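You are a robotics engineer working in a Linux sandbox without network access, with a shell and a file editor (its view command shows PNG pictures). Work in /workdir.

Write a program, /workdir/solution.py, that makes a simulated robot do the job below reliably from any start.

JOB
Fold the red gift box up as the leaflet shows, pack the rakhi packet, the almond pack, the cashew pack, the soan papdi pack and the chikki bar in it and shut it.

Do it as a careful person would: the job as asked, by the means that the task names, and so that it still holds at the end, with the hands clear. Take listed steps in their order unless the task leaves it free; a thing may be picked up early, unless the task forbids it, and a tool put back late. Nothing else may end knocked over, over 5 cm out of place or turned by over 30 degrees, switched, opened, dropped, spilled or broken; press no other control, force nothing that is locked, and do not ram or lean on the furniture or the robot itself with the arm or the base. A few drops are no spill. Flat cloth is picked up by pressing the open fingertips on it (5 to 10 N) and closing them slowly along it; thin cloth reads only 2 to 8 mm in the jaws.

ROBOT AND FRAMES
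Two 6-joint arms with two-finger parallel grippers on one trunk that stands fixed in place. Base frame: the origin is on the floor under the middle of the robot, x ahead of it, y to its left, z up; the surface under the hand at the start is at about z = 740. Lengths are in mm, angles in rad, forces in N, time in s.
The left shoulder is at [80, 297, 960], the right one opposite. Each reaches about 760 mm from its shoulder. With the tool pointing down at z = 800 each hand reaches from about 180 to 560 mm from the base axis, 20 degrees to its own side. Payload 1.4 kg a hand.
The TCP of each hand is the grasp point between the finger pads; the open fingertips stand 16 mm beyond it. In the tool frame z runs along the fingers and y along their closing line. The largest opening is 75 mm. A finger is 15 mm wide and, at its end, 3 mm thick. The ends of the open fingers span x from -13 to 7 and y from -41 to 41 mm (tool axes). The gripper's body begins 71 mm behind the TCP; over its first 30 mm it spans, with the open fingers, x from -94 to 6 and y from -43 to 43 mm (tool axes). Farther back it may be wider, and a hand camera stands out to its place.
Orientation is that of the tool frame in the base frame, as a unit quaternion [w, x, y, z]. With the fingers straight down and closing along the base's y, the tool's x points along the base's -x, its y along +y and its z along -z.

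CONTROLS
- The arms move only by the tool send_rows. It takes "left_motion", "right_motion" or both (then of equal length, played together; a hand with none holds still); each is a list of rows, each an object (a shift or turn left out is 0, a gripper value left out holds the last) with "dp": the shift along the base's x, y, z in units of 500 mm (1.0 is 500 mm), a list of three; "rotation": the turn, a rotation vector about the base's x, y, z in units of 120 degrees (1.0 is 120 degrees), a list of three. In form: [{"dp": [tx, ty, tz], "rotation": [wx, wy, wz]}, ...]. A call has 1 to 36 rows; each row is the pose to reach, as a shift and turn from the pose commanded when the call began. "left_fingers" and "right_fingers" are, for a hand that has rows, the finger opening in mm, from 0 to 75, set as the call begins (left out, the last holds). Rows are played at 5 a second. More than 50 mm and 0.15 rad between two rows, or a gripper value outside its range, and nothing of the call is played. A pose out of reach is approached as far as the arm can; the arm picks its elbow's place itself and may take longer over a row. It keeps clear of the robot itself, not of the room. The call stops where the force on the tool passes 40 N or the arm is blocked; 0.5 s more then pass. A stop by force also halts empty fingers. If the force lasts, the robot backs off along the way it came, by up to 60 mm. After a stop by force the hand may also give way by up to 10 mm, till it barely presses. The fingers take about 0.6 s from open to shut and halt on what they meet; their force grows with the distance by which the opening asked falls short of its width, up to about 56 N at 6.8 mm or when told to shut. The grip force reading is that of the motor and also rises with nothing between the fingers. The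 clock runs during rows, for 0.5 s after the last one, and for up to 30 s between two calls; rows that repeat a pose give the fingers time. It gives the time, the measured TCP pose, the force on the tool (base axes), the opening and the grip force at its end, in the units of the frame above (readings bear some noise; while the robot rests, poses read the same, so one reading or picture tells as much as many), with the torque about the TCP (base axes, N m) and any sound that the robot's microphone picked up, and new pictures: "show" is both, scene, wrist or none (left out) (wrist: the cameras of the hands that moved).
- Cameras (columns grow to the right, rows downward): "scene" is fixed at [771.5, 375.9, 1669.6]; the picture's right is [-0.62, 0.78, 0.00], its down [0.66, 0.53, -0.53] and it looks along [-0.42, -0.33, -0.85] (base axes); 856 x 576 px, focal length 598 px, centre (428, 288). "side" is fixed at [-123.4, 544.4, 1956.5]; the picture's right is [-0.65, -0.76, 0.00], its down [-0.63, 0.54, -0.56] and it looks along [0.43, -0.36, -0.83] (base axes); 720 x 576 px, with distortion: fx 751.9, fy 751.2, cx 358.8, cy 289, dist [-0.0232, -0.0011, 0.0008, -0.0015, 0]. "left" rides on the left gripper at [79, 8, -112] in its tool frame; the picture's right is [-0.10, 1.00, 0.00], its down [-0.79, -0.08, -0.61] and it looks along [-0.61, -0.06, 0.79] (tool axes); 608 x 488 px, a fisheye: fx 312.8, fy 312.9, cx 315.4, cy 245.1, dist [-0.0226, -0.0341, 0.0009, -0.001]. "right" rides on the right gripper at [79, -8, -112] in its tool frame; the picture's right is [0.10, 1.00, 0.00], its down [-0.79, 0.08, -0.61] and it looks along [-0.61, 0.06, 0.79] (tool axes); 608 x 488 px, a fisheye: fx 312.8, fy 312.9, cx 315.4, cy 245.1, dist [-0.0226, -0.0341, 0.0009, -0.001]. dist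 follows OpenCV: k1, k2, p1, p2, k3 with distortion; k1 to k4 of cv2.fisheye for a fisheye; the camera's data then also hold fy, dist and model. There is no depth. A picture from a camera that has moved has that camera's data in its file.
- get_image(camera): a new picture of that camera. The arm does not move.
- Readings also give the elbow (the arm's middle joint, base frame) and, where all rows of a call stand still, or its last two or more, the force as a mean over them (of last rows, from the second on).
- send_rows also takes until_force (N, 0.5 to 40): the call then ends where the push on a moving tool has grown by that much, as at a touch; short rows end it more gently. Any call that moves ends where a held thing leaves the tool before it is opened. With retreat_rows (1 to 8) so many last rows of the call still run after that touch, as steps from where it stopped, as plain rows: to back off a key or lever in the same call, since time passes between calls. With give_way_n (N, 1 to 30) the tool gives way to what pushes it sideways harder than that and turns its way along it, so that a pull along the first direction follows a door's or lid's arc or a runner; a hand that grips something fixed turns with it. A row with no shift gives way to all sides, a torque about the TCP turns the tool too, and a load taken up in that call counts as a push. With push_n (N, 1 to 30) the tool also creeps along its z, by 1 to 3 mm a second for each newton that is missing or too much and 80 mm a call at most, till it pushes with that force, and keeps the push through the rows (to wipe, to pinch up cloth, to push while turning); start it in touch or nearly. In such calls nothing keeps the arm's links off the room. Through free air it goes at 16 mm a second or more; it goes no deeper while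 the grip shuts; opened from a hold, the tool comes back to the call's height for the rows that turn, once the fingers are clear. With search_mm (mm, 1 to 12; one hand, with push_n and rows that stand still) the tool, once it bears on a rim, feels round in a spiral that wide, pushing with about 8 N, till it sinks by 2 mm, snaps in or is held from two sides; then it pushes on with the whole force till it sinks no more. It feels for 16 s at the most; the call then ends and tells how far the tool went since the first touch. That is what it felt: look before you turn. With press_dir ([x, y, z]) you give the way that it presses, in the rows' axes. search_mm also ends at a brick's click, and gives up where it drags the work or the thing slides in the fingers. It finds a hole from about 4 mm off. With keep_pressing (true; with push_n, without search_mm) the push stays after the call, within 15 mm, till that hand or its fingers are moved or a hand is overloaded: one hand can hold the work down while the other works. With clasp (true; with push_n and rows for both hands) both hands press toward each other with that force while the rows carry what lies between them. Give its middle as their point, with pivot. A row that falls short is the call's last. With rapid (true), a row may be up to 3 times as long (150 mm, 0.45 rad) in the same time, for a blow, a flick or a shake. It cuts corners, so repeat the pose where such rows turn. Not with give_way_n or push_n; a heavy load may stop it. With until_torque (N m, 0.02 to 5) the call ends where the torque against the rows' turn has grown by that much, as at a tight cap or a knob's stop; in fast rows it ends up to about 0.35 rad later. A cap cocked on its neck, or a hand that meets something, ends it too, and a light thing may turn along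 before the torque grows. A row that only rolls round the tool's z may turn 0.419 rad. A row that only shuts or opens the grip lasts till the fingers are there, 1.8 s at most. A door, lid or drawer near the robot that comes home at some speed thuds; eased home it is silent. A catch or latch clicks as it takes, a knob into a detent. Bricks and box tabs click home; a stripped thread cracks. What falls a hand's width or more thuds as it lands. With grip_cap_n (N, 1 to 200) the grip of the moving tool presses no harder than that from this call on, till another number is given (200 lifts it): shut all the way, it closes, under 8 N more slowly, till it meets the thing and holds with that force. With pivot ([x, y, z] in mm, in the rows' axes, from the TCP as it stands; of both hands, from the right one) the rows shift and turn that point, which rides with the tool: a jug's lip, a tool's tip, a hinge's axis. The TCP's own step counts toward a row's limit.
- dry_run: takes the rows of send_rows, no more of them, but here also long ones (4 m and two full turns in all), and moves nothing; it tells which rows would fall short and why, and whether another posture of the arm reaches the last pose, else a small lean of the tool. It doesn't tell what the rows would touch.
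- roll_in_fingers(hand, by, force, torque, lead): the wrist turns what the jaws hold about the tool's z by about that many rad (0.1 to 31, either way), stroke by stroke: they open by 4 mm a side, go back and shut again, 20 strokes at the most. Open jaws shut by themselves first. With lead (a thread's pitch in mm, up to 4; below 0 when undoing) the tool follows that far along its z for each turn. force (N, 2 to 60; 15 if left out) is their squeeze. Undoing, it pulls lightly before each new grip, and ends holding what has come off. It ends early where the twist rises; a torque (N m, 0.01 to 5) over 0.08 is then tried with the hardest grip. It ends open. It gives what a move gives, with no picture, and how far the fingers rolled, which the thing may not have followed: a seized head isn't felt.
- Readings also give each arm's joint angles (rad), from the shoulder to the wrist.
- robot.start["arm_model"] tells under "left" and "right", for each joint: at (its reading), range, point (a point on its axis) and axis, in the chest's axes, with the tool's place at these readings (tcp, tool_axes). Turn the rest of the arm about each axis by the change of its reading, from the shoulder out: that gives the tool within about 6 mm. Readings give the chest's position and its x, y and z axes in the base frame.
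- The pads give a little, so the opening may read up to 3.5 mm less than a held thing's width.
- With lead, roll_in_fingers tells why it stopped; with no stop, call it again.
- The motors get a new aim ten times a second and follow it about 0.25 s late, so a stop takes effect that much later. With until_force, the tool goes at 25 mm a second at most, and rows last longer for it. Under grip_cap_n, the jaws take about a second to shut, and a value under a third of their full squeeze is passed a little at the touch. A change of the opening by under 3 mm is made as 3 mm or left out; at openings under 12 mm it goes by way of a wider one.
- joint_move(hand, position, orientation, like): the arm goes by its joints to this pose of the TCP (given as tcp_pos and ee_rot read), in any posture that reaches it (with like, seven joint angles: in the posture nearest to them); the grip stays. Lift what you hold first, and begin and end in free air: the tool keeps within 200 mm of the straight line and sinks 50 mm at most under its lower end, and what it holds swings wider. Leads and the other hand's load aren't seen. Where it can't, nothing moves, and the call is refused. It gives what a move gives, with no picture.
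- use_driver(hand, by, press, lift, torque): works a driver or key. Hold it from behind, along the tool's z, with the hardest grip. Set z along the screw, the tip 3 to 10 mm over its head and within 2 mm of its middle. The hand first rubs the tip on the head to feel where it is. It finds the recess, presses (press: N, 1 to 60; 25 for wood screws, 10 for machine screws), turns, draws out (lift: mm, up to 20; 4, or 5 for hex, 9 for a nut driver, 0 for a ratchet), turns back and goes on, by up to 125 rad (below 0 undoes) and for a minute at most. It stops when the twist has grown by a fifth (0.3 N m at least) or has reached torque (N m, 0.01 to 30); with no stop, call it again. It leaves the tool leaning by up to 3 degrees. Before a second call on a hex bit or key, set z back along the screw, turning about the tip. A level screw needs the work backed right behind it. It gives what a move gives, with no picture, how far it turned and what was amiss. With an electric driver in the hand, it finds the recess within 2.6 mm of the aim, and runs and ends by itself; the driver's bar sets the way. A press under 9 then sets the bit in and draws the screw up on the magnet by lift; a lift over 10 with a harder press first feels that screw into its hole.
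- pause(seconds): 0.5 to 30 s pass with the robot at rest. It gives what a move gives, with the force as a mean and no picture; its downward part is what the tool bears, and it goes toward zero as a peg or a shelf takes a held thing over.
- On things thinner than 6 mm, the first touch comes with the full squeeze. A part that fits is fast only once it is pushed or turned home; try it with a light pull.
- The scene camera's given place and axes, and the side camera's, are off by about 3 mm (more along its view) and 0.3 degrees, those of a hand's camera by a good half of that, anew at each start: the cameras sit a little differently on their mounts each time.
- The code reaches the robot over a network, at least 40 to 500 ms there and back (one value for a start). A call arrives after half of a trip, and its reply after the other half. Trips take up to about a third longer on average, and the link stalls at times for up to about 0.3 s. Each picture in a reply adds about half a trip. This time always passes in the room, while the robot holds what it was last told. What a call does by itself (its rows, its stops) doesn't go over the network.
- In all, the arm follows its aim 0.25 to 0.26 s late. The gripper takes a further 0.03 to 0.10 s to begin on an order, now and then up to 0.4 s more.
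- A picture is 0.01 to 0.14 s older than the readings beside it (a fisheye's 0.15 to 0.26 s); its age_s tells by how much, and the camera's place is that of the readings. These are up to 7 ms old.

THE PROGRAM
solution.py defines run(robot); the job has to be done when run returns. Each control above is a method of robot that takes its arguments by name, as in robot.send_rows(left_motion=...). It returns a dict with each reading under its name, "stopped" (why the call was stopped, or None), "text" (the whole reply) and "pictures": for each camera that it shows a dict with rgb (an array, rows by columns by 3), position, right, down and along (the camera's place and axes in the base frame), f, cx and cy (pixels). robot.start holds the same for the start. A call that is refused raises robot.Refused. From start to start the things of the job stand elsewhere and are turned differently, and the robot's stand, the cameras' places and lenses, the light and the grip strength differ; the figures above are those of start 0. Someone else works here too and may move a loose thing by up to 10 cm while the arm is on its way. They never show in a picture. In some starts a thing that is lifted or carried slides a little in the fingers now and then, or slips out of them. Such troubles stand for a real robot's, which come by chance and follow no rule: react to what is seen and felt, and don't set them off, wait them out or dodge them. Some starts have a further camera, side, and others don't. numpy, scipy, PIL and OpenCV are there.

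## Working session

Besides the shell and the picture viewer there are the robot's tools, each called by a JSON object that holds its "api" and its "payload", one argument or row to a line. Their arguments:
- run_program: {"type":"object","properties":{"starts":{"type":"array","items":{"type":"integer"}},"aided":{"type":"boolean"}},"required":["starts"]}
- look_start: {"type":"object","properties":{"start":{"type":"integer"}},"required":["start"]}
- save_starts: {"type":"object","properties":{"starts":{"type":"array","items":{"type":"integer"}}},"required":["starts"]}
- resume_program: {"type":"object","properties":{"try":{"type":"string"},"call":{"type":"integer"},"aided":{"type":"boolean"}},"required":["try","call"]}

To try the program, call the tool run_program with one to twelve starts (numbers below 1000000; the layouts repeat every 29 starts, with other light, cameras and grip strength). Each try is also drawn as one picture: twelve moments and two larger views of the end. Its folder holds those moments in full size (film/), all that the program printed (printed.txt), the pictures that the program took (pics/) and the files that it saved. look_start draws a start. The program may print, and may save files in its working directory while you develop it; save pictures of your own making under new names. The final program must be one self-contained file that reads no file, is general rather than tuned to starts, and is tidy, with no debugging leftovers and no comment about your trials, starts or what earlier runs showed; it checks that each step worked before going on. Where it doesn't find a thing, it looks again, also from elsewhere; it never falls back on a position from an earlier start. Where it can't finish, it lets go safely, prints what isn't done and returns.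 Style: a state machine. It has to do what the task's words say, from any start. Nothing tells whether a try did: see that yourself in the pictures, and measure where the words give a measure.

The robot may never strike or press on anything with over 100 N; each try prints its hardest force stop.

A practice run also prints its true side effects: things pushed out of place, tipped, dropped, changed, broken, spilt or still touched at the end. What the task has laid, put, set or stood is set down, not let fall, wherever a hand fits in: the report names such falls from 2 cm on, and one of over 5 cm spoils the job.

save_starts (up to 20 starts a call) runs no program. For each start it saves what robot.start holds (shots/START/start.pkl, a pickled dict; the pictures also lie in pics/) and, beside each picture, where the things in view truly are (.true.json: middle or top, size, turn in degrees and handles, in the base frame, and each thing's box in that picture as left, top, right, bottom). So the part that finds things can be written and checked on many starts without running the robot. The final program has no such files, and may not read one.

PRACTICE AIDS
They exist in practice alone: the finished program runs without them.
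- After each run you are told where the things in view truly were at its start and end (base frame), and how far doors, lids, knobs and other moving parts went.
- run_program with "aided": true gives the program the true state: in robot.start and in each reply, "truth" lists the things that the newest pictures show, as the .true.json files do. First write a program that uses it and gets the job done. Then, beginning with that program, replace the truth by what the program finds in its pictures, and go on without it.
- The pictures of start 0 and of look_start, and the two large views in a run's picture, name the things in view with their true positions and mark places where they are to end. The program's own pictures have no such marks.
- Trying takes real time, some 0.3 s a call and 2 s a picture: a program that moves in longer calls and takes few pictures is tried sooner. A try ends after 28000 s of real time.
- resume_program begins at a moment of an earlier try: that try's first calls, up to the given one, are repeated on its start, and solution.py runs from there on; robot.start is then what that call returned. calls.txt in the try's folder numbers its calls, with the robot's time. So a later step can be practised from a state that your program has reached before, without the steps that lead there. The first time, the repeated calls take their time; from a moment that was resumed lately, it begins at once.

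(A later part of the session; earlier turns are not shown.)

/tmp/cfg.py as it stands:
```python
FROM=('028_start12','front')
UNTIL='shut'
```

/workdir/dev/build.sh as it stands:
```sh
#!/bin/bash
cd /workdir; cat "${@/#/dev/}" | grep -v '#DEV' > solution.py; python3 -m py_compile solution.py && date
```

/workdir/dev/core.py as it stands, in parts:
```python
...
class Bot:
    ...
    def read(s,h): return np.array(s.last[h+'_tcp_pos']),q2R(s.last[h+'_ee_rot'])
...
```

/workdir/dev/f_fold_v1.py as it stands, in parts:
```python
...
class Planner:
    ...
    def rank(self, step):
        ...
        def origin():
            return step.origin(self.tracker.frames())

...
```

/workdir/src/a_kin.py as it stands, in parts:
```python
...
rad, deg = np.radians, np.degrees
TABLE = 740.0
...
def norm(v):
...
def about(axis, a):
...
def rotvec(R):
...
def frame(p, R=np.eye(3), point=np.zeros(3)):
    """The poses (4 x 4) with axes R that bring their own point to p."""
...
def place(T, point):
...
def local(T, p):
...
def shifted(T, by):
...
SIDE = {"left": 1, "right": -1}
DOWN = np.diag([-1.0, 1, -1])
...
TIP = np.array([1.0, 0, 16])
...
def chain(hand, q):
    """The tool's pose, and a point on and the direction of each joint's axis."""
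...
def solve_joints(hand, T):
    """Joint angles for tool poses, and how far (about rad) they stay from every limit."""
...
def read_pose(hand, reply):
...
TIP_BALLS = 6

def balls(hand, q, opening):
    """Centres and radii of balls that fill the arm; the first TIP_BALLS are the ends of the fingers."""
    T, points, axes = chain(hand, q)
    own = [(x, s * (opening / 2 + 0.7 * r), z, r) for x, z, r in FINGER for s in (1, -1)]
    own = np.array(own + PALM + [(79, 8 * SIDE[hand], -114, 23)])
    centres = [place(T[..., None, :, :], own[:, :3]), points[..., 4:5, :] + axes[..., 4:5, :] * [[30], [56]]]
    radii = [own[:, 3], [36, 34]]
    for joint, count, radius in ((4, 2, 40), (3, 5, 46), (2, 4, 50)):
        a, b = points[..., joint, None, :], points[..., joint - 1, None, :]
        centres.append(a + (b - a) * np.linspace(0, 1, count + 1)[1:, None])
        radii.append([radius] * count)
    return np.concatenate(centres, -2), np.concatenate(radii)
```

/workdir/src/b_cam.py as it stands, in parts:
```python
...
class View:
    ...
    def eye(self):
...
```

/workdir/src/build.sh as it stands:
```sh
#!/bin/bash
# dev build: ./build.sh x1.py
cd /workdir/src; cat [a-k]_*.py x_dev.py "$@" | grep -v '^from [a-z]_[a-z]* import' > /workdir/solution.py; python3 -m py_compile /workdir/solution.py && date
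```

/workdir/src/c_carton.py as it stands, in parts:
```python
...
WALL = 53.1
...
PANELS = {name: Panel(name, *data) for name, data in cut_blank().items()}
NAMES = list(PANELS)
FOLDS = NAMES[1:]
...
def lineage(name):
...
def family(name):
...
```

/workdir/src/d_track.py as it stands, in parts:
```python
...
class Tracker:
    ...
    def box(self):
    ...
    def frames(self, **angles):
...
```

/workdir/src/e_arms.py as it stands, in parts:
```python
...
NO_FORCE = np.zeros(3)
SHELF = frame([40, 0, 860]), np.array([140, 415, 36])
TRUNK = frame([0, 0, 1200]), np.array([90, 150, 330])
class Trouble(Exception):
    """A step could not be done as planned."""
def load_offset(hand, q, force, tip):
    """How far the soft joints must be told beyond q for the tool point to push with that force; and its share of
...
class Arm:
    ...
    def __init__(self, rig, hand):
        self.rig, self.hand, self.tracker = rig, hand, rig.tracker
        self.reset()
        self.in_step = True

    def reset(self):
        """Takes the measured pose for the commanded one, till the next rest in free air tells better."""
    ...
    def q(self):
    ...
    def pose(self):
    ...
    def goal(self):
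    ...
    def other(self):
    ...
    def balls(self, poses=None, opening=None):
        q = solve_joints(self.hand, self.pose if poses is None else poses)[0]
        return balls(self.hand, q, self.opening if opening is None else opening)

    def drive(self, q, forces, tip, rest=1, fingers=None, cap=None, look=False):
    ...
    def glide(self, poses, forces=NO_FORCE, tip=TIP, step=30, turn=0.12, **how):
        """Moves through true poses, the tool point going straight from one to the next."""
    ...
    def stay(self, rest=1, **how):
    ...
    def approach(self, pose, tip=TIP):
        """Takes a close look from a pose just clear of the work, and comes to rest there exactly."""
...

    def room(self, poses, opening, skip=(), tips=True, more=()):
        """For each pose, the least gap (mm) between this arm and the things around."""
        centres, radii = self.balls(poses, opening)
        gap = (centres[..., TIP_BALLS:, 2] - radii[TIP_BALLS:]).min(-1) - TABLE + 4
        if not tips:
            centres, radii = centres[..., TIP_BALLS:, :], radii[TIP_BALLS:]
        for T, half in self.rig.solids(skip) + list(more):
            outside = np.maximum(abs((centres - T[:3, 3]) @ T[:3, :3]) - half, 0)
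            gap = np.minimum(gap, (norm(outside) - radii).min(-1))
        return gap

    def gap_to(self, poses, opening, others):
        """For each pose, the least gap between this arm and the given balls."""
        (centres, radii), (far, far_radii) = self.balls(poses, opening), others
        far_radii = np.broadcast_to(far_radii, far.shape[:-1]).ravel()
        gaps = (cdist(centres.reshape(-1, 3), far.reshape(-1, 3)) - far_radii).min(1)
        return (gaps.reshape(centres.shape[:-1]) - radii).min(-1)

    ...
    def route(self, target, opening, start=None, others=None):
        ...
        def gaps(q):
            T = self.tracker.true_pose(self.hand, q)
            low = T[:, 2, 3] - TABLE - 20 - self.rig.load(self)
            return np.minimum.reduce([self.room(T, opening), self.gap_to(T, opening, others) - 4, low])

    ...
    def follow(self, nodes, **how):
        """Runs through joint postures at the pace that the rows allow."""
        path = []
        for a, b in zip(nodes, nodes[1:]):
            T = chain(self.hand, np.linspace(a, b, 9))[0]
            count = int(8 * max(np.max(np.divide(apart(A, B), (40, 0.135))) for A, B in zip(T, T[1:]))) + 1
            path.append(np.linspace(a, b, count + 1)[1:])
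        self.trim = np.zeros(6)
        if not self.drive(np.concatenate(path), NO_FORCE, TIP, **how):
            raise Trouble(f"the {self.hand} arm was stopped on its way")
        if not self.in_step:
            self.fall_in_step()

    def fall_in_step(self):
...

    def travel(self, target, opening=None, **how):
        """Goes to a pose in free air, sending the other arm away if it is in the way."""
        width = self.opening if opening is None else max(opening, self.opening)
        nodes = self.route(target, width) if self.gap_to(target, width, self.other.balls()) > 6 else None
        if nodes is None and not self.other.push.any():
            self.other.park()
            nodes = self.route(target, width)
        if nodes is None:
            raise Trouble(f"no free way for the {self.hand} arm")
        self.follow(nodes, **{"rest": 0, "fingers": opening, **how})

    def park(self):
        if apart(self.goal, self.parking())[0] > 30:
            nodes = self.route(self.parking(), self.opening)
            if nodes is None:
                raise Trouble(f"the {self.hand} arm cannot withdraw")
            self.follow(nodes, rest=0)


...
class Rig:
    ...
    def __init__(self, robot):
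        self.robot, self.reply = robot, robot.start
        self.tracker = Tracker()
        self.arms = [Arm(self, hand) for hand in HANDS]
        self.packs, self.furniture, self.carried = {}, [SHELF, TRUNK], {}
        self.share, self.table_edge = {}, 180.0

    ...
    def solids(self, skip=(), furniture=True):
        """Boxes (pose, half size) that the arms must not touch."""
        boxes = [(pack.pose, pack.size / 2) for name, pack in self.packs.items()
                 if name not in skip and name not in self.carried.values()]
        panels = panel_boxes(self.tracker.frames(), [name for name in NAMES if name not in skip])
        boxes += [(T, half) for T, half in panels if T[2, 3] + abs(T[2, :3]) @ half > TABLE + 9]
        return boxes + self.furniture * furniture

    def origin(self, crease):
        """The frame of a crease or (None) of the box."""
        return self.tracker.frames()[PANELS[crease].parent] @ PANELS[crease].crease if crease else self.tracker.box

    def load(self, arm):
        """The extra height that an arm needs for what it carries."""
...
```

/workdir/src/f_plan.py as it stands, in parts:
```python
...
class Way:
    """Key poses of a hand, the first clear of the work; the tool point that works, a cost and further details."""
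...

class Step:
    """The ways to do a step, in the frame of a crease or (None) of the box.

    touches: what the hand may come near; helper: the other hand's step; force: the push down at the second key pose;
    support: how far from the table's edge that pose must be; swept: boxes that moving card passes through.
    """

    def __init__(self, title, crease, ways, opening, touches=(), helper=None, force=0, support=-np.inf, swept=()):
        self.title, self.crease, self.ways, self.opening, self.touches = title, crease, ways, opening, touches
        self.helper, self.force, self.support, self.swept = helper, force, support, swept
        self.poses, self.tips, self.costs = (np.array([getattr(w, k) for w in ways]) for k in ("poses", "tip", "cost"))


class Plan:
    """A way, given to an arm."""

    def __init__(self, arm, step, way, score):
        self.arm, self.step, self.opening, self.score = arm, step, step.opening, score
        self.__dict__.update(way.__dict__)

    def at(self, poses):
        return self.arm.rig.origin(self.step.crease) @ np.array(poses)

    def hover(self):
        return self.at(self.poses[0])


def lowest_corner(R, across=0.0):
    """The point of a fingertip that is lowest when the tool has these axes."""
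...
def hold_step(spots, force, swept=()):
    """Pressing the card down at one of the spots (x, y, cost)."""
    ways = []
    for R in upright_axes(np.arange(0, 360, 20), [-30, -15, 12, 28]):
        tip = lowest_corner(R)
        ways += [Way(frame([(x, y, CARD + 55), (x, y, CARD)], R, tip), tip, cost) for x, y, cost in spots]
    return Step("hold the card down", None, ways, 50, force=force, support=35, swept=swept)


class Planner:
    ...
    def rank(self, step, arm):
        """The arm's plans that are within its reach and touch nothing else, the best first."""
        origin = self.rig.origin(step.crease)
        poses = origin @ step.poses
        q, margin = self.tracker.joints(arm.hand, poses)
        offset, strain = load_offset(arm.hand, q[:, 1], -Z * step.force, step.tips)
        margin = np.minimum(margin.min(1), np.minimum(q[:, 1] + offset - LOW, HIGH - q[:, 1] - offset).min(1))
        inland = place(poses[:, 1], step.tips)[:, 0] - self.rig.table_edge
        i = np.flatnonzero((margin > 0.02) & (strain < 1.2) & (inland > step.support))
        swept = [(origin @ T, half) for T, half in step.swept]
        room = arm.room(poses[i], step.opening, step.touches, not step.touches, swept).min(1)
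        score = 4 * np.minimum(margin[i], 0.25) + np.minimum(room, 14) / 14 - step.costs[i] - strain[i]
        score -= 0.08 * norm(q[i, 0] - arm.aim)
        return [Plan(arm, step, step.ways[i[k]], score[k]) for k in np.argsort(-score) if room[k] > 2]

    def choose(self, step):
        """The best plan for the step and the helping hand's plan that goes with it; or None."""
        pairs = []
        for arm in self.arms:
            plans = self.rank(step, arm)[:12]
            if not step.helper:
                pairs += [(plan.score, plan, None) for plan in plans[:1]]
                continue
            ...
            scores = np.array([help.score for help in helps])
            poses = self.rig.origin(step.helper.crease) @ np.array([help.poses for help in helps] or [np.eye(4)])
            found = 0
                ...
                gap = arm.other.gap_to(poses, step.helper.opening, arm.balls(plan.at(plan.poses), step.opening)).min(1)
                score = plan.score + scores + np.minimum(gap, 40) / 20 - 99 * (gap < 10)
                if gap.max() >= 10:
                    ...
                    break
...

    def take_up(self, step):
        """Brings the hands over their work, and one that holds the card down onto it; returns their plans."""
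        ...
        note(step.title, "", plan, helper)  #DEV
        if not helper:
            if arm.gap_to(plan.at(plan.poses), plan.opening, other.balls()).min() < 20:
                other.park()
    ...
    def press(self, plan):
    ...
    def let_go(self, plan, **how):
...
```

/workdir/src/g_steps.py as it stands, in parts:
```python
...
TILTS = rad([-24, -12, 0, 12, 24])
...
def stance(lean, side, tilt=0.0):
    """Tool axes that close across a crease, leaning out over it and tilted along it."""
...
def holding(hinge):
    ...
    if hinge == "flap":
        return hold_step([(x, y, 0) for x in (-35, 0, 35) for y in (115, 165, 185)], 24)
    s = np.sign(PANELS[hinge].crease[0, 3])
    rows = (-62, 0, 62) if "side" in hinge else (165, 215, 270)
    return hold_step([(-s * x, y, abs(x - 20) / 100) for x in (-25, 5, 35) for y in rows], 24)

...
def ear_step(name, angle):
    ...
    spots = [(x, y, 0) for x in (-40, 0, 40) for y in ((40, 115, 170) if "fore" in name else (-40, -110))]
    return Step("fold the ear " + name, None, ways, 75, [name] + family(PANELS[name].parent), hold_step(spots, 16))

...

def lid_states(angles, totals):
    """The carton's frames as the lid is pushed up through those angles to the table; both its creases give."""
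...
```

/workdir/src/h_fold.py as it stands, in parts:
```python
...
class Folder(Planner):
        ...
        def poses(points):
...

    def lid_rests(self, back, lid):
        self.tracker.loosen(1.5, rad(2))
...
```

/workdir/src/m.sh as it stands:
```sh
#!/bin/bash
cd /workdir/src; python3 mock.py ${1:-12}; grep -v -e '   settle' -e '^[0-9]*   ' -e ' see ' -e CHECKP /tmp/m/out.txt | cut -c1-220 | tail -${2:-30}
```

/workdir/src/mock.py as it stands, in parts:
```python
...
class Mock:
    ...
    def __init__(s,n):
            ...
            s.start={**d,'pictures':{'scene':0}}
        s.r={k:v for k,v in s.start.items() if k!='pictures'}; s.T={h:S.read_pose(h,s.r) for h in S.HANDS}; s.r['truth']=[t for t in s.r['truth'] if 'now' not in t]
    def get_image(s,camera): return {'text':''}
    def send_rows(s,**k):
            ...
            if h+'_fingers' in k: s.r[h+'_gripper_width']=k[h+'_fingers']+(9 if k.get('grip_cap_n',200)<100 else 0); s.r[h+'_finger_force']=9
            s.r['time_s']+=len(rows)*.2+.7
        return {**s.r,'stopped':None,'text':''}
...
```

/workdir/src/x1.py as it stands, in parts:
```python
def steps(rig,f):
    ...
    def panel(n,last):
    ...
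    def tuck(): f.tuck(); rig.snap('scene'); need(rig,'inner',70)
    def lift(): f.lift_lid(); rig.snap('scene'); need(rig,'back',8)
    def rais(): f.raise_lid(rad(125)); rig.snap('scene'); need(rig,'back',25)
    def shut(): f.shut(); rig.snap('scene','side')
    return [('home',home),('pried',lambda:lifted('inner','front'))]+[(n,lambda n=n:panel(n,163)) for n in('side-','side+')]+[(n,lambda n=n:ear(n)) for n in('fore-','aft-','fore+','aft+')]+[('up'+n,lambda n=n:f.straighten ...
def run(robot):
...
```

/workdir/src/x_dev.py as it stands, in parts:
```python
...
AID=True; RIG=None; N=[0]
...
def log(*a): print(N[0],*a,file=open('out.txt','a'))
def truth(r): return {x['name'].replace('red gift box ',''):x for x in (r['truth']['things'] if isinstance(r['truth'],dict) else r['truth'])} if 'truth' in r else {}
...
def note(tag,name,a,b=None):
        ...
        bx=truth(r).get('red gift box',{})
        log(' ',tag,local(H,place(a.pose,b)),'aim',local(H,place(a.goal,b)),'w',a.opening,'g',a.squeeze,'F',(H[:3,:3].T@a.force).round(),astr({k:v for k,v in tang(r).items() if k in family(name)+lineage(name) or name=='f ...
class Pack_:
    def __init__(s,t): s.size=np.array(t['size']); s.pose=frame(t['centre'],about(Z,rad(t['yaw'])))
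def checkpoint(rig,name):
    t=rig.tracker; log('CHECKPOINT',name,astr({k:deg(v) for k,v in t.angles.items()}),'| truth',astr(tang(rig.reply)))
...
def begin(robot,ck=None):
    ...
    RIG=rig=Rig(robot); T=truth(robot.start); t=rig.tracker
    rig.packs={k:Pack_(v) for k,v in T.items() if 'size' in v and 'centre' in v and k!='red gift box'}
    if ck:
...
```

```bash
cd /workdir/src; cat > /tmp/q.py <<'E'
from dv import *
from e_arms import *
def q_of(d,h): return solve_joints(h,read_pose(h,d))[0]
for run,n,h,F in(('26_6',59,'left',18),('26_6',59,'left',24),('26_12',62,'left',24),('26_12',64,'left',24)):
    d=[d for d in load(run) if d['n']==n][0]; q=q_of(d,h); off,st=load_offset(h,q,-Z*F,TIP)
    for qq in(q,q+off):
        c,r=balls(h,qq,60)
        for T,half in(SHELF,TRUNK):
            g=norm(np.maximum(abs(c-T[:3,3])-half,0))-r; i=g.argmin(); print(run,n,F,'gap',g[i].round(),i,c[i],r[i],end=' | ')
        print(deg(qq))
d=[d for d in load('30_12') if d['n']==255][0]
ql,qr=q_of(d,'left'),q_of(d,'right'); off,st=load_offset('left',ql,-Z*24,TIP); offr=load_offset('right',qr,Y*3-Z*2,TIP)[0]
for a,b in((ql,qr),(ql+off,qr+offr)):
    (c,r),(c2,r2)=balls('left',a,50),balls('right',b,75); g=cdist(c,c2)-r[:,None]-r2; print(g.min(),np.unravel_index(g.argmin(),g.shape))
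E
PYTHONPATH=$PYTHONPATH:. python3 /tmp/q.py
```

```text
26_6 59 18 gap 14.0 52 [ 71.7 283.8 960. ] 50.0 | 26_6 59 18 gap 17.0 49 [ 128.4  205.4 1132.8] 50.0 | [-54.1  29.2  34.   19.6   1.   42.5]
26_6 59 18 gap 11.0 26 [211.8  20.8 823.8] 21.0 | 26_6 59 18 gap 14.0 49 [ 135.6  195.4 1125.3] 50.0 | [-54.1  33.4  36.4  19.5  -2.7  42. ]
26_6 59 24 gap 14.0 52 [ 71.7 283.8 960. ] 50.0 | 26_6 59 24 gap 17.0 49 [ 128.4  205.4 1132.8] 50.0 | [-54.1  29.2  34.   19.6   1.   42.5]
26_6 59 24 gap 6.0 26 [205.8  26.4 815.7] 21.0 | 26_6 59 24 gap 14.0 49 [ 138.   192.2 1122.6] 50.0 | [-54.1  34.8  37.1  19.4  -3.9  41.9]
26_12 62 24 gap 14.0 52 [ 70.  282.7 960. ] 50.0 | 26_12 62 24 gap -1.0 49 [ 134.4  171.7 1110.8] 50.0 | [-59.9  40.4  13.9  32.6   3.4  20.9]
26_12 62 24 gap 14.0 52 [ 70.  282.7 960. ] 50.0 | 26_12 62 24 gap 3.0 49 [ 142.4  157.9 1095.6] 50.0 | [-59.9  46.8  17.   28.5  -0.5  20.4]
26_12 64 24 gap 14.0 52 [ 73.  284.8 960. ] 50.0 | 26_12 64 24 gap 26.0 50 [ 139.7  207.3 1043.5] 50.0 | [-49.3  50.8  -5.6  55.5 -17.7  33.9]
26_12 64 24 gap 14.0 52 [ 73.  284.8 960. ] 50.0 | 26_12 64 24 gap 25.0 50 [ 145.3  200.7 1031.5] 50.0 | [-49.3  57.2  -3.1  43.3 -13.2  36.2]
35.32915741438366 (np.int64(19), np.int64(2))
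23.330343466547305 (np.int64(41), np.int64(12))
```

```bash
cd /workdir/src; python3 - <<'E'
s=open('e_arms.py').read()
s=s.replace('''        self.reset()
        self.in_step = True

''','''        self.reset()
        self.in_step, self.burden = True, np.zeros((0, 4))

''',1)
s=s.replace('''        return balls(self.hand, q, self.opening if opening is None else opening)
''','''        return balls(self.hand, q, self.opening if opening is None else opening, self.burden)
''')
a=s.index('    def room('); b=s.index('    def gap_to')
s=s[:a]+'''    def room(self, poses, opening, boxes=None, tips=True, table=TABLE):
        """For each pose, the least gap (mm) between this arm and the table or the boxes."""
        centres, radii = self.balls(poses, opening)
        gap = (centres[..., TIP_BALLS:, 2] - radii[TIP_BALLS:]).min(-1) - table + 4
        if not tips:
            centres, radii = centres[..., TIP_BALLS:, :], radii[TIP_BALLS:]
        for T, half in self.rig.solids() if boxes is None else boxes:
            outside = np.maximum(abs((centres - T[:3, 3]) @ T[:3, :3]) - half, 0)
            gap = np.minimum(gap, (norm(outside) - radii).min(-1))
        return gap

'''+s[b:]
s=s.replace("low = T[:, 2, 3] - TABLE - 20 - self.rig.load(self)","low = T[:, 2, 3] - TABLE - 20").replace("self.gap_to(T, opening, others) - 4","self.gap_to(T, opening, others) - 10")
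a=s.index('''        if not self.in_step:
            self.fall_in_step()'''); b=s.index('    def travel')
s=s[:a]+'''
    def regain(self):
        """After a stop or a row that fell short: lifts the hand clear and learns where it is commanded to be."""
        for _ in range(4):
            if self.in_step:
                return
            if self.room(self.pose, self.opening) < 8 or self.pose[2, 3] < TABLE + 35 or norm(self.force) > 9:
                self.rise(30)
                continue
            self.stay(2)
            wanted, got = chain(self.hand, self.aim)[0], read_pose(self.hand, self.rig.reply)
            log("resync", self.hand, got[:3, 3] - wanted[:3, 3])  #DEV
            self.sent = frame(self.sent[:3, 3] + got[:3, 3] - wanted[:3, 3],
                              self.sent[:3, :3] @ wanted[:3, :3].T @ got[:3, :3])
            self.aim, self.in_step = self.q, True
            self.wish = self.aim + self.trim

'''+s[b:]
s=s.replace('''        width = self.opening if opening is None else max(opening, self.opening)
''','''        self.regain()
        width = self.opening if opening is None else max(opening, self.opening)
''').replace('''    def park(self):
''','''    def park(self):
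        self.regain()
''')
s=s.replace("self.packs, self.furniture, self.carried = {}, [SHELF, TRUNK], {}","self.packs, self.furniture = {}, [SHELF, TRUNK]")
s=s.replace('''self.packs.items()
                 if name not in skip and name not in self.carried.values()]''','''self.packs.items() if name not in skip and not pack.held]''')
a=s.index('    def origin')
s=s[:a]+'''    def origin(self, name):
        """The frame of a crease, of a pack, of the box or of the room."""
        if name in FOLDS:
            return self.tracker.frames()[PANELS[name].parent] @ PANELS[name].crease
        return self.tracker.box if name == "box" else np.eye(4) if name == "room" else self.packs[name].pose


'''
open('e_arms.py','w').write(s)

s=open('a_kin.py').read()
s=s.replace("def balls(hand, q, opening):","def balls(hand, q, opening, burden=()):").replace("[(79, 8 * SIDE[hand], -114, 23)])","[(79, 8 * SIDE[hand], -114, 23)] + list(burden))").replace("that fill the arm;","that fill the arm and its burden;")
open('a_kin.py','w').write(s)

s=open('f_plan.py').read()
a=s.index('class Step'); b=s.index('class Plan:')
s=s[:a]+'''class Step:
    """The ways to do a step, in the frame that is named as its origin.

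    touches: what the hand may come near; helper: the other hand's step; force: the push down at the second key pose;
    support: how far from the table's edge that pose must be; swept: boxes that moving card passes through.
    """

    def __init__(self, title, origin, ways, opening, touches=(), helper=None, force=0, support=-np.inf, swept=()):
        self.title, self.origin, self.ways, self.opening, self.touches = title, origin, ways, opening, touches
        self.helper, self.force, self.support, self.swept = helper, force, support, swept
        self.poses, self.tips, self.costs = (np.array([getattr(w, k) for w in ways]) for k in ("poses", "tip", "cost"))


'''+s[b:]
s=s.replace("def __init__(self, arm, step, way, score):\n        self.arm, self.step, self.opening, self.score = arm, step, step.opening, score","def __init__(self, arm, step, way, score, told):\n        self.arm, self.step, self.opening, self.score, self.told = arm, step, step.opening, score, told")
s=s.replace("step.crease","step.origin").replace("helper.crease","helper.origin").replace('card down", None,','card down", "box",')
a=s.index('        swept = [(origin'); b=s.index('    def choose')
s=s[:a]+'''        boxes = self.rig.solids(step.touches) + [(origin @ T, half) for T, half in step.swept]
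        room = arm.room(poses[i], step.opening, boxes, tips=not set(step.touches) & set(NAMES)).min(1)
        told = chain(arm.hand, q[i, 1] + offset[i])[0]  # the robot keeps its command clear of itself
        body = arm.room(told, step.opening, [SHELF], table=0)
        score = 4 * np.minimum(margin[i], 0.25) + np.minimum(room, 14) / 14 - step.costs[i] - strain[i]
        score -= 0.08 * norm(q[i, 0] - arm.aim) + np.maximum(14 - body, 0) / 4
        return [Plan(arm, step, step.ways[i[k]], score[k], told[k]) for k in np.argsort(-score) if room[k] > 2]

'''+s[b:]
s=s.replace('''            poses = self.rig.origin(step.helper.origin) @ np.array([help.poses for help in helps] or [np.eye(4)])
''','''            poses = np.array([[*help.at(help.poses), help.told] for help in helps])
''').replace("np.minimum(gap, 40) / 20 - 99","np.minimum(gap, 40) / 12 - 99")
s=s.replace('''        if not helper:
            if arm.gap_to''','''        arm.regain()
        other.regain()
        if not helper:
            if arm.gap_to''').replace(".min() < 20:",".min() < 30:")
open('f_plan.py','w').write(s)

s=open('g_steps.py').read()
s=s.replace(", None, ways",', "box", ways')
s=s.replace("for y in (115, 165, 185)], 24)","for y in (-20, 30, 60)], 14)")
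s=s.replace('''    rows = (-62, 0, 62) if "side" in hinge else (165, 215, 270)
    return hold_step([(-s * x, y, abs(x - 20) / 100) for x in (-25, 5, 35) for y in rows], 24)''','''    rows, force = ((-62, 0, 62), 24) if "side" in hinge else ((120, 165, 215, 270), 18)
    return hold_step([(-s * x, y, abs(x - 20) / 100 + (y == 120) / 2) for x in (-25, 5, 35) for y in rows], force)''')
s=s.replace('''def lid_states''','''def click_step():
    """Pressing on the top of the front wall with the shut fingers."""
    ways = []
    for side, tilt, along in product((1, -1), TILTS, (-25, 0, 25)):
        R = stance(0, side, tilt)
        tip = lowest_corner(R)
        ways.append(Way(frame([(-4, along, WALL + 14), (-4, along, WALL + 2)], R, tip), tip, abs(tilt) + abs(along) / 100))
    return Step("click the tabs home", "front", ways, 0, family("front") + ["fore+", "fore-"], force=27)


def lid_states''')
open('g_steps.py','w').write(s)

s=open('h_fold.py').read()
s=s.replace('''    def lid_rests''','''    def click(self):
        """Presses the tabs home; tells whether they were heard to click."""
        plan = self.take_up(click_step())[0]
        plan.arm.approach(plan.hover(), plan.tip)
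        self.press(plan)
        heard = "click" in self.rig.reply["text"]
        note("click", "front", plan.arm, plan.tip)  #DEV
        self.let_go(plan, rest=1, look=True)
        return heard

    def lid_rests''')
open('h_fold.py','w').write(s)

open('i_pack.py','w').write('''from h_fold import *  #DEV
# ---------------------------------------------------------------- moving the packs

SIZES = {"rakhi packet": (110, 40, 17), "almond pack": (70, 50, 20), "cashew pack": (70, 50, 20),
         "soan papdi pack": (55, 55, 20), "chikki bar": (90, 40, 17)}
# Where each pack's middle goes, in the box's frame: clear of where the lid's wings and flap come down.
BERTHS = {"rakhi packet": (0, 43, 11.3), "almond pack": (-41, -21, 12.8), "cashew pack": (41, -21, 12.8),
          "soan papdi pack": (-38, -20, 32.8), "chikki bar": (0, 43, 28.3)}


class Pack:
    def __init__(self, name, pose):
        self.name, self.size, self.pose, self.held = name, np.array(SIZES[name], float), pose, False

    def turns(self):
        """The turns that leave the pack's shape as it is."""
        return frame(np.zeros(3), about(Z, rad(np.arange(0, 360, 90 if self.size[0] == self.size[1] else 180))))

    def filling(self):
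        """Balls that fill the pack, in its own frame."""
        inner = self.size / 2 - 8
        return np.array([(x, y, 0, 11) for x in np.linspace(-inner[0], inner[0], 5) for y in (-inner[1], inner[1])])


def pick_step(pack):
    ways = []
    for turn, tilt in product(pack.turns(), rad([0, -10, 10, -20, 20, -32, 32])):
        R = turn[:3, :3] @ DOWN @ about(Y, tilt)
        tip, grasp = lowest_corner(R), frame(np.zeros(3), R, (-2, 0, 8))
        grasp = shifted(grasp, Z * (3.5 - pack.size[2] / 2 - place(grasp, tip)[2]))
        ways.append(Way([shifted(grasp, Z * 40), grasp], tip, abs(tilt)))
    return Step("pick up the " + pack.name, pack.name, ways, min(pack.size[1] + 24, 75), [pack.name])


def set_step(pack, pick, origin, spots):
    """Setting a pack, held as by that pick, down at one of the spots (pose, cost)."""
    ways = []
    for (spot, cost), turn in product(spots, pack.turns()):
        down = spot @ turn @ pick.poses[1]
        rise = 72 - spot[2, 3] + pack.size[2] / 2 if origin == "box" else 35
        ways.append(Way([shifted(down, Z * rise), down], pick.tip, cost, spot=spot @ turn))
    return Step("set down the " + pack.name, origin, ways, pack.size[1] + 9, [pack.name])


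class Packer(Planner):
    """The steps that move a pack."""

    def choose_carry(self, pack, origin, spots):
        """The best plans of one arm for picking the pack up and setting it down; or None."""
        pairs = [(pick, plan) for arm in self.arms for pick in self.rank(pick_step(pack), arm)
                 for plan in self.rank(set_step(pack, pick, origin, spots), arm)[:1]]
        return max(pairs, key=lambda pair: pair[0].score + pair[1].score, default=None)

    def carry(self, pack, pick, plan):
        arm = pick.arm
        note(pick.step.title, "", pick); note(plan.step.title, "", plan)  #DEV
        arm.travel(pick.hover(), pick.opening)
        arm.approach(pick.hover(), pick.tip)
        arm.glide(pick.at(pick.poses[1]), tip=pick.tip, step=12, rest=0)
        arm.stay(5, fingers=0, cap=15)
        note("grip", pack.name, arm, pick.tip)  #DEV
        if abs(arm.opening - pack.size[1]) > 7:
            raise Trouble(f"the {pack.name} is not in the fingers")
        filling = pack.filling()
        pack.held, arm.burden = True, np.c_[local(pick.poses[1], filling[:, :3]), filling[:, 3]]
        arm.rise(45)
        arm.travel(plan.hover())
        arm.approach(plan.hover(), plan.tip)
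        down = plan.at(plan.poses[1])
        arm.glide([shifted(down, Z * 12), down, down], [NO_FORCE, NO_FORCE, -Z * 2], plan.tip, step=10)
        note("down", "box", arm, plan.tip)  #DEV
        arm.stay(2, fingers=plan.opening)
        pack.held, arm.burden, pack.pose = False, np.zeros((0, 4)), plan.at(plan.spot)
        arm.glide(shifted(plan.hover(), Z * 10), tip=plan.tip, step=18, look=True)


''')

s=open('x_dev.py').read()
s=s.replace('''class Pack_:
    def __init__(s,t): s.size=np.array(t['size']); s.pose=frame(t['centre'],about(Z,rad(t['yaw'])))
''','''def tpose(t): return frame(t['centre'],about(Z,rad(t['yaw'])))
''').replace("{k:Pack_(v) for k,v in T.items() if 'size' in v and 'centre' in v and k!='red gift box'}","{k:Pack(k,tpose(v)) for k,v in T.items() if k in SIZES}")
s=s.replace("    if AID:\n","    if AID:\n        for k,v in truth(rig.reply).items():\n            if k in rig.packs and not rig.packs[k].held: rig.packs[k].pose=tpose(v)\n")
s=s.replace("if k in family(name)+lineage(name) or","if name in NAMES and k in family(name)+lineage(name) or")
open('x_dev.py','w').write(s)
s=open('x1.py').read()
s=s.replace("    def lift():","""    def pack(n):
        p=Packer(rig); pair=p.choose_carry(rig.packs[n],'box',[(frame(BERTHS[n]),0)])
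        if not pair: raise Trouble('no carry '+n)
        p.carry(rig.packs[n],*pair); log('PLACED',n,local(t.box,rig.packs[n].pose[:3,3])-BERTHS[n],deg(rotvec(t.box[:3,:3].T@rig.packs[n].pose[:3,:3])))
    def lift():""")
s=s.replace("for n in('wing-','wing+','flap')]+[('lift',lift),","for n in('wing-','wing+')]+[('click',f.click),('flap',lambda:panel('flap',171)),('lift',lift)]+[(n.split()[0],lambda n=n:pack(n)) for n in SIZES]+[")
open('x1.py','w').write(s)
E
./b.sh shut 030_start12 wing+; ./m.sh 12
```

```text
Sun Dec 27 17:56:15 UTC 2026
the rakhi packet is not in the fingers
cpu 1.4905905723571777
233 t=519 CLICK THE TABS HOME  left score 1.45 at [ -0. -83.  72.] z [0.0, 0.0, -1.0] x [-1.0, -0.0, 0.0] 
237 t=528 PRY UP THE FLAP  right score 1.48 at [ 49. 323.  18.] z [-0.0, 0.05, -1.0] x [-1.0, -0.0, 0.0] 
248 t=550 FOLD THE FLAP  right score 1.97 at [ -0. 321.  24.] z [-0.0, 0.17, -0.98] x [-1.0, -0.0, 0.0] | left score 1.71 at [ 36. -21.  19.] z [-0.2, 0.07, -0.98] x [-0.9, 0.3, 0.2] gap 128
260 t=572 FOLD THE BACK WALL UP  right score 1.17 at [ 94. 252.  40.] z [-0.08, 0.41, -0.91] x [-0.0, -0.9, -0.4] | left score 0.62 at [-30. -43.  20.] z [-0.08, -0.49, -0.87] x [0.1, 0.9, -0.5] gap 30
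272 t=596 PICK UP THE RAKHI PACKET  left score 1.54 at [  79. -365.   20.] z [0.33, -0.1, -0.94] x [-0.9, 0.3, -0.3] 
272 t=596 SET DOWN THE RAKHI PACKET  left score 1.82 at [ 5. 43. 23.] z [0.34, 0.0, -0.94] x [-0.9, -0.0, -0.3] 
276 TROUBLE the rakhi packet is not in the fingers233 CHECKPOINT wing+ front=90 
```

```bash
cd /workdir/src; python3 - <<'E'
s=open('mock.py').read()
s=s.replace("            s.r['time_s']+=","""            if k.get(h+'_fingers')==0:
                for p in S.RIG.packs.values():
                    if S.norm(p.pose[:3,3]-arm.goal[:3,3])<25: s.r[h+'_gripper_width']=p.size[1]
            s.r['time_s']+=""").replace("if 'now' not in t]","if 'now' not in t]; s.r['truth']=[]")
open('mock.py','w').write(s)
E
./m.sh 12 | tail -13
```

```text
282 t=615 PICK UP THE ALMOND PACK  left score 1.72 at [ -38. -348.   20.] z [0.17, 0.05, -0.98] x [-0.9, -0.3, -0.2] 
282 t=615 SET DOWN THE ALMOND PACK  left score 1.43 at [-38. -21.  23.] z [0.17, 0.0, -0.98] x [-1.0, -0.0, -0.2] 
292 PLACED almond pack [ 0.  0. -0.] [0. 0. 0.]
292 t=634 PICK UP THE CASHEW PACK  left score 1.73 at [-139. -361.   20.] z [0.01, 0.17, -0.98] x [-0.1, -1.0, -0.2] 
292 t=634 SET DOWN THE CASHEW PACK  left score 1.42 at [ 44. -21.  23.] z [0.17, 0.0, -0.98] x [-1.0, -0.0, -0.2] 
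302 PLACED cashew pack [-0.  0. -0.] [0. 0. 0.]
302 t=653 PICK UP THE SOAN PAPDI PACK  left score 1.94 at [  60. -224.   20.] z [0.0, 0.0, -1.0] x [-0.9, -0.5, 0.0] 
302 t=653 SET DOWN THE SOAN PAPDI PACK  left score 1.47 at [-36. -20.  42.] z [0.0, 0.0, -1.0] x [-1.0, -0.0, 0.0] 
312 PLACED soan papdi pack [ 0.  0. -0.] [ 0.  0. 90.]
312 t=670 PICK UP THE CHIKKI BAR  right score 1.74 at [-38. 463.  20.] z [0.07, 0.16, -0.98] x [-0.4, -0.9, -0.2] 
312 t=670 SET DOWN THE CHIKKI BAR  right score 1.15 at [ 3. 43. 40.] z [0.17, 0.0, -0.98] x [-1.0, -0.0, -0.2] 
323 PLACED chikki bar [-0. -0. -0.] [0. 0. 0.]
323 t=692 SHUT THE LID  right score 1.87 at [ -0. 291. 105.] z [-0.01, 0.64, -0.77] x [-1.0, -0.0, 0.0] | left score 1.94 at [  -0. -101.   64.] z [0.0, -0.5, -0.87] x [-1.0, -0.0, 0.0] gap 49
```

```bash
cd /workdir/src; wc -l *.py; cat b.sh; cat x1.py
```

```text
  174 a_kin.py
   71 b_cam.py
  127 c_carton.py
  183 d_track.py
   35 dv.py
  303 e_arms.py
  152 f_plan.py
  209 g_steps.py
  222 h_fold.py
   76 i_pack.py
   31 mock.py
   22 t1.py
   14 t2.py
   15 t3.py
   31 t4.py
   21 t5.py
   22 t6.py
   15 t7.py
   30 x1.py
   11 x2.py
   55 x_dev.py
 1819 total
#!/bin/bash
# ./b.sh UNTIL [run ck]
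cd /workdir/src; if [ -n "$2" ]; then echo "FROM=('$2','$3')"; grep "CHECKPOINT $3 " ../runs/$2/out.txt | cut -c1-30 >&2; else echo "FROM=None"; fi > /tmp/cfg.py; echo "UNTIL='$1'" >> /tmp/cfg.py; ./build.sh /tmp/cfg.py ${X:-x1.py}
def steps(rig,f):
    t=rig.tracker
    def lifted(name,hinge=None):
        for i in range(2):
            if f.edge(name,hinge or name)[2]>4.5: return
            f.pry(name)
    def home(y=20):
        for i in range(2):
            target=frame([400,y,TABLE],about(Z,np.pi)); d,a=apart(t.box,target)
            if d<10 and a<rad(2.5): break
            f.drag(target); rig.snap('scene')
    def panel(n,last):
        lifted(n); need(rig,n,6); f.fold(n,n,rad(last)); rig.snap('scene'); need(rig,n,60)
    def ear(n): f.fold_ear(n); need(rig,n,60)
    def front(): f.fold('inner','front',rad(80)); rig.snap('scene'); need(rig,'front',20)
    def tuck(): f.tuck(); rig.snap('scene'); need(rig,'inner',70)
    def pack(n):
        p=Packer(rig); pair=p.choose_carry(rig.packs[n],'box',[(frame(BERTHS[n]),0)])
        if not pair: raise Trouble('no carry '+n)
        p.carry(rig.packs[n],*pair); log('PLACED',n,local(t.box,rig.packs[n].pose[:3,3])-BERTHS[n],deg(rotvec(t.box[:3,:3].T@rig.packs[n].pose[:3,:3])))
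    def lift(): f.lift_lid(); rig.snap('scene'); need(rig,'back',8)
    def rais(): f.raise_lid(rad(125)); rig.snap('scene'); need(rig,'back',25)
    def shut(): f.shut(); rig.snap('scene','side')
    return [('home',home),('pried',lambda:lifted('inner','front'))]+[(n,lambda n=n:panel(n,163)) for n in('side-','side+')]+[(n,lambda n=n:ear(n)) for n in('fore-','aft-','fore+','aft+')]+[('up'+n,lambda n=n:f.straighten(n,rad(91))) for n in('side-','side+')]+[('front',front),('tuck',tuck),('home2',lambda:home(90))]+[(n,lambda n=n:panel(n,171)) for n in('wing-','wing+')]+[('click',f.click),('flap',lambda:panel('flap',171)),('lift',lift)]+[(n.split()[0],lambda n=n:pack(n)) for n in SIZES]+[('shut',shut)]
def run(robot):
    rig=begin(robot,FROM and f'/workdir/runs/{FROM[0]}/ck_{FROM[1]}.pkl'); f=Folder(rig); rig.table_edge=235
    S=steps(rig,f); names=[n for n,_ in S]
    try:
        for n,s in S[names.index(FROM[1])+1 if FROM else 0:names.index(UNTIL)+1]: s(); checkpoint(rig,n)
    except Trouble as e: log('TROUBLE',e); print(e)
```

{"api": "resume_program", "payload": {
  "try": "030_start12",
  "call": 233,
  "aided": true
}}

```text
start 12: the program ran to its end; ended at 639 s after 58 calls; force stops 0; side effects: none; picture: runs/031_start12/film.png
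truly, at the start (base frame, mm): red gift box middle [408.0, 62.0, 742.0], turned -170.0 degrees; rakhi packet middle [321.0, 450.0, 748.0], turned -17.0 degrees; red gift box inside top [408.0, 61.0, 743.0], turned -170.0 degrees; almond pack middle [437.0, 437.0, 750.0], turned -163.0 degrees; cashew pack middle [535.0, 453.0, 750.0], turned -93.0 degrees; soan papdi pack middle [339.0, 312.0, 750.0], turned -61.0 degrees; chikki bar middle [442.0, -360.0, 748.0], turned -114.0 degrees; red gift box inner wall middle [377.0, 232.0, 742.0], turned to 0.0 degrees (shut 90.0, open 0.0); red gift box right lid wing middle [333.0, -180.0, 742.0], turned to 0.0 degrees (shut 90.0, open 0.0); red gift box lid flap middle [466.0, -257.0, 742.0], turned to -0.0 degrees (shut 90.0, open 0.0); red gift box wall top middle [382.0, 203.0, 742.0], turned to -0.0 degrees (shut 90.0, open 0.0); red gift box front wall middle [387.0, 174.0, 742.0], turned to -0.0 degrees (shut 90.0, open 0.0); red gift box right front ear middle [262.0, 150.0, 742.0], turned to -0.0 degrees (shut 90.0, open 0.0); red gift box lid middle [448.0, -155.0, 741.0], turned to 0.1 degrees (shut 90.0, open 0.0); red gift box left front ear middle [513.0, 196.0, 742.0], turned to -0.0 degrees (shut 90.0, open 0.0); red gift box right back ear middle [302.0, -72.0, 742.0], turned to -0.0 degrees (shut 90.0, open 0.0)
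truly, at the end (base frame, mm): red gift box middle [398.0, 89.0, 741.0], turned -179.0 degrees; rakhi packet middle [397.0, 49.0, 751.0], turned 0.0 degrees; red gift box inside top [398.0, 88.0, 743.0], turned -179.0 degrees; almond pack middle [437.0, 437.0, 750.0], turned -163.0 degrees; cashew pack middle [535.0, 453.0, 750.0], turned -93.0 degrees; soan papdi pack middle [339.0, 312.0, 750.0], turned -61.0 degrees; chikki bar middle [443.0, -372.0, 748.0], turned -115.0 degrees; red gift box right back ear middle [326.0, 3.0, 768.0], turned to 85.8 degrees (shut 90.0, open 0.0); red gift box left back ear middle [471.0, 6.0, 768.0], turned to 89.1 degrees (shut 90.0, open 0.0); red gift box back wall middle [399.0, -23.0, 748.0], turned to 14.8 degrees (shut 90.0, open 0.0); red gift box right side middle [296.0, 88.0, 768.0], turned to 89.4 degrees (shut 90.0, open 0.0); red gift box right lid wing middle [305.0, -128.0, 795.0], turned to 95.0 degrees (shut 90.0, open 0.0); red gift box wall top middle [397.0, 173.0, 794.0], turned to 91.5 degrees (shut 90.0, open 0.0); red gift box left side middle [500.0, 90.0, 768.0], turned to 89.4 degrees (shut 90.0, open 0.0); red gift box inner wall middle [397.0, 169.0, 768.0], turned to 87.8 degrees (shut 90.0, open 0.0); red gift box front wall middle [397.0, 176.0, 768.0], turned to 89.5 degrees (shut 90.0, open 0.0)
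truly, parts that move: red gift box inner wall turns from 90 (shut) to 0 (open) degrees: 0 at the start, 0 to 109.7 on the way, 87.8 at the end; red gift box right lid wing turns from 90 (shut) to 0 (open) degrees: 0 at the start, 0 to 172 on the way, 95 at the end; red gift box lid flap turns from 90 (shut) to 0 (open) degrees: -0 at the start, -0 to 172 on the way, 95 at the end; red gift box wall top turns from 90 (shut) to 0 (open) degrees: -0 at the start, -0 to 98.2 on the way, 91.5 at the end; red gift box front wall turns from 90 (shut) to 0 (open) degrees: -0 at the start, -0 to 90.5 on the way, 89.5 at the end; red gift box right front ear turns from 90 (shut) to 0 (open) degrees: -0 at the start, -0 to 90.5 on the way, 89.6 at the end; red gift box lid turns from 90 (shut) to 0 (open) degrees: 0.1 at the start, -1.5 to 7.9 on the way, -1.5 at the end; red gift box left front ear turns from 90 (shut) to 0 (open) degrees: -0 at the start, -0 to 94.3 on the way, 89.6 at the end
no carry almond pack
```

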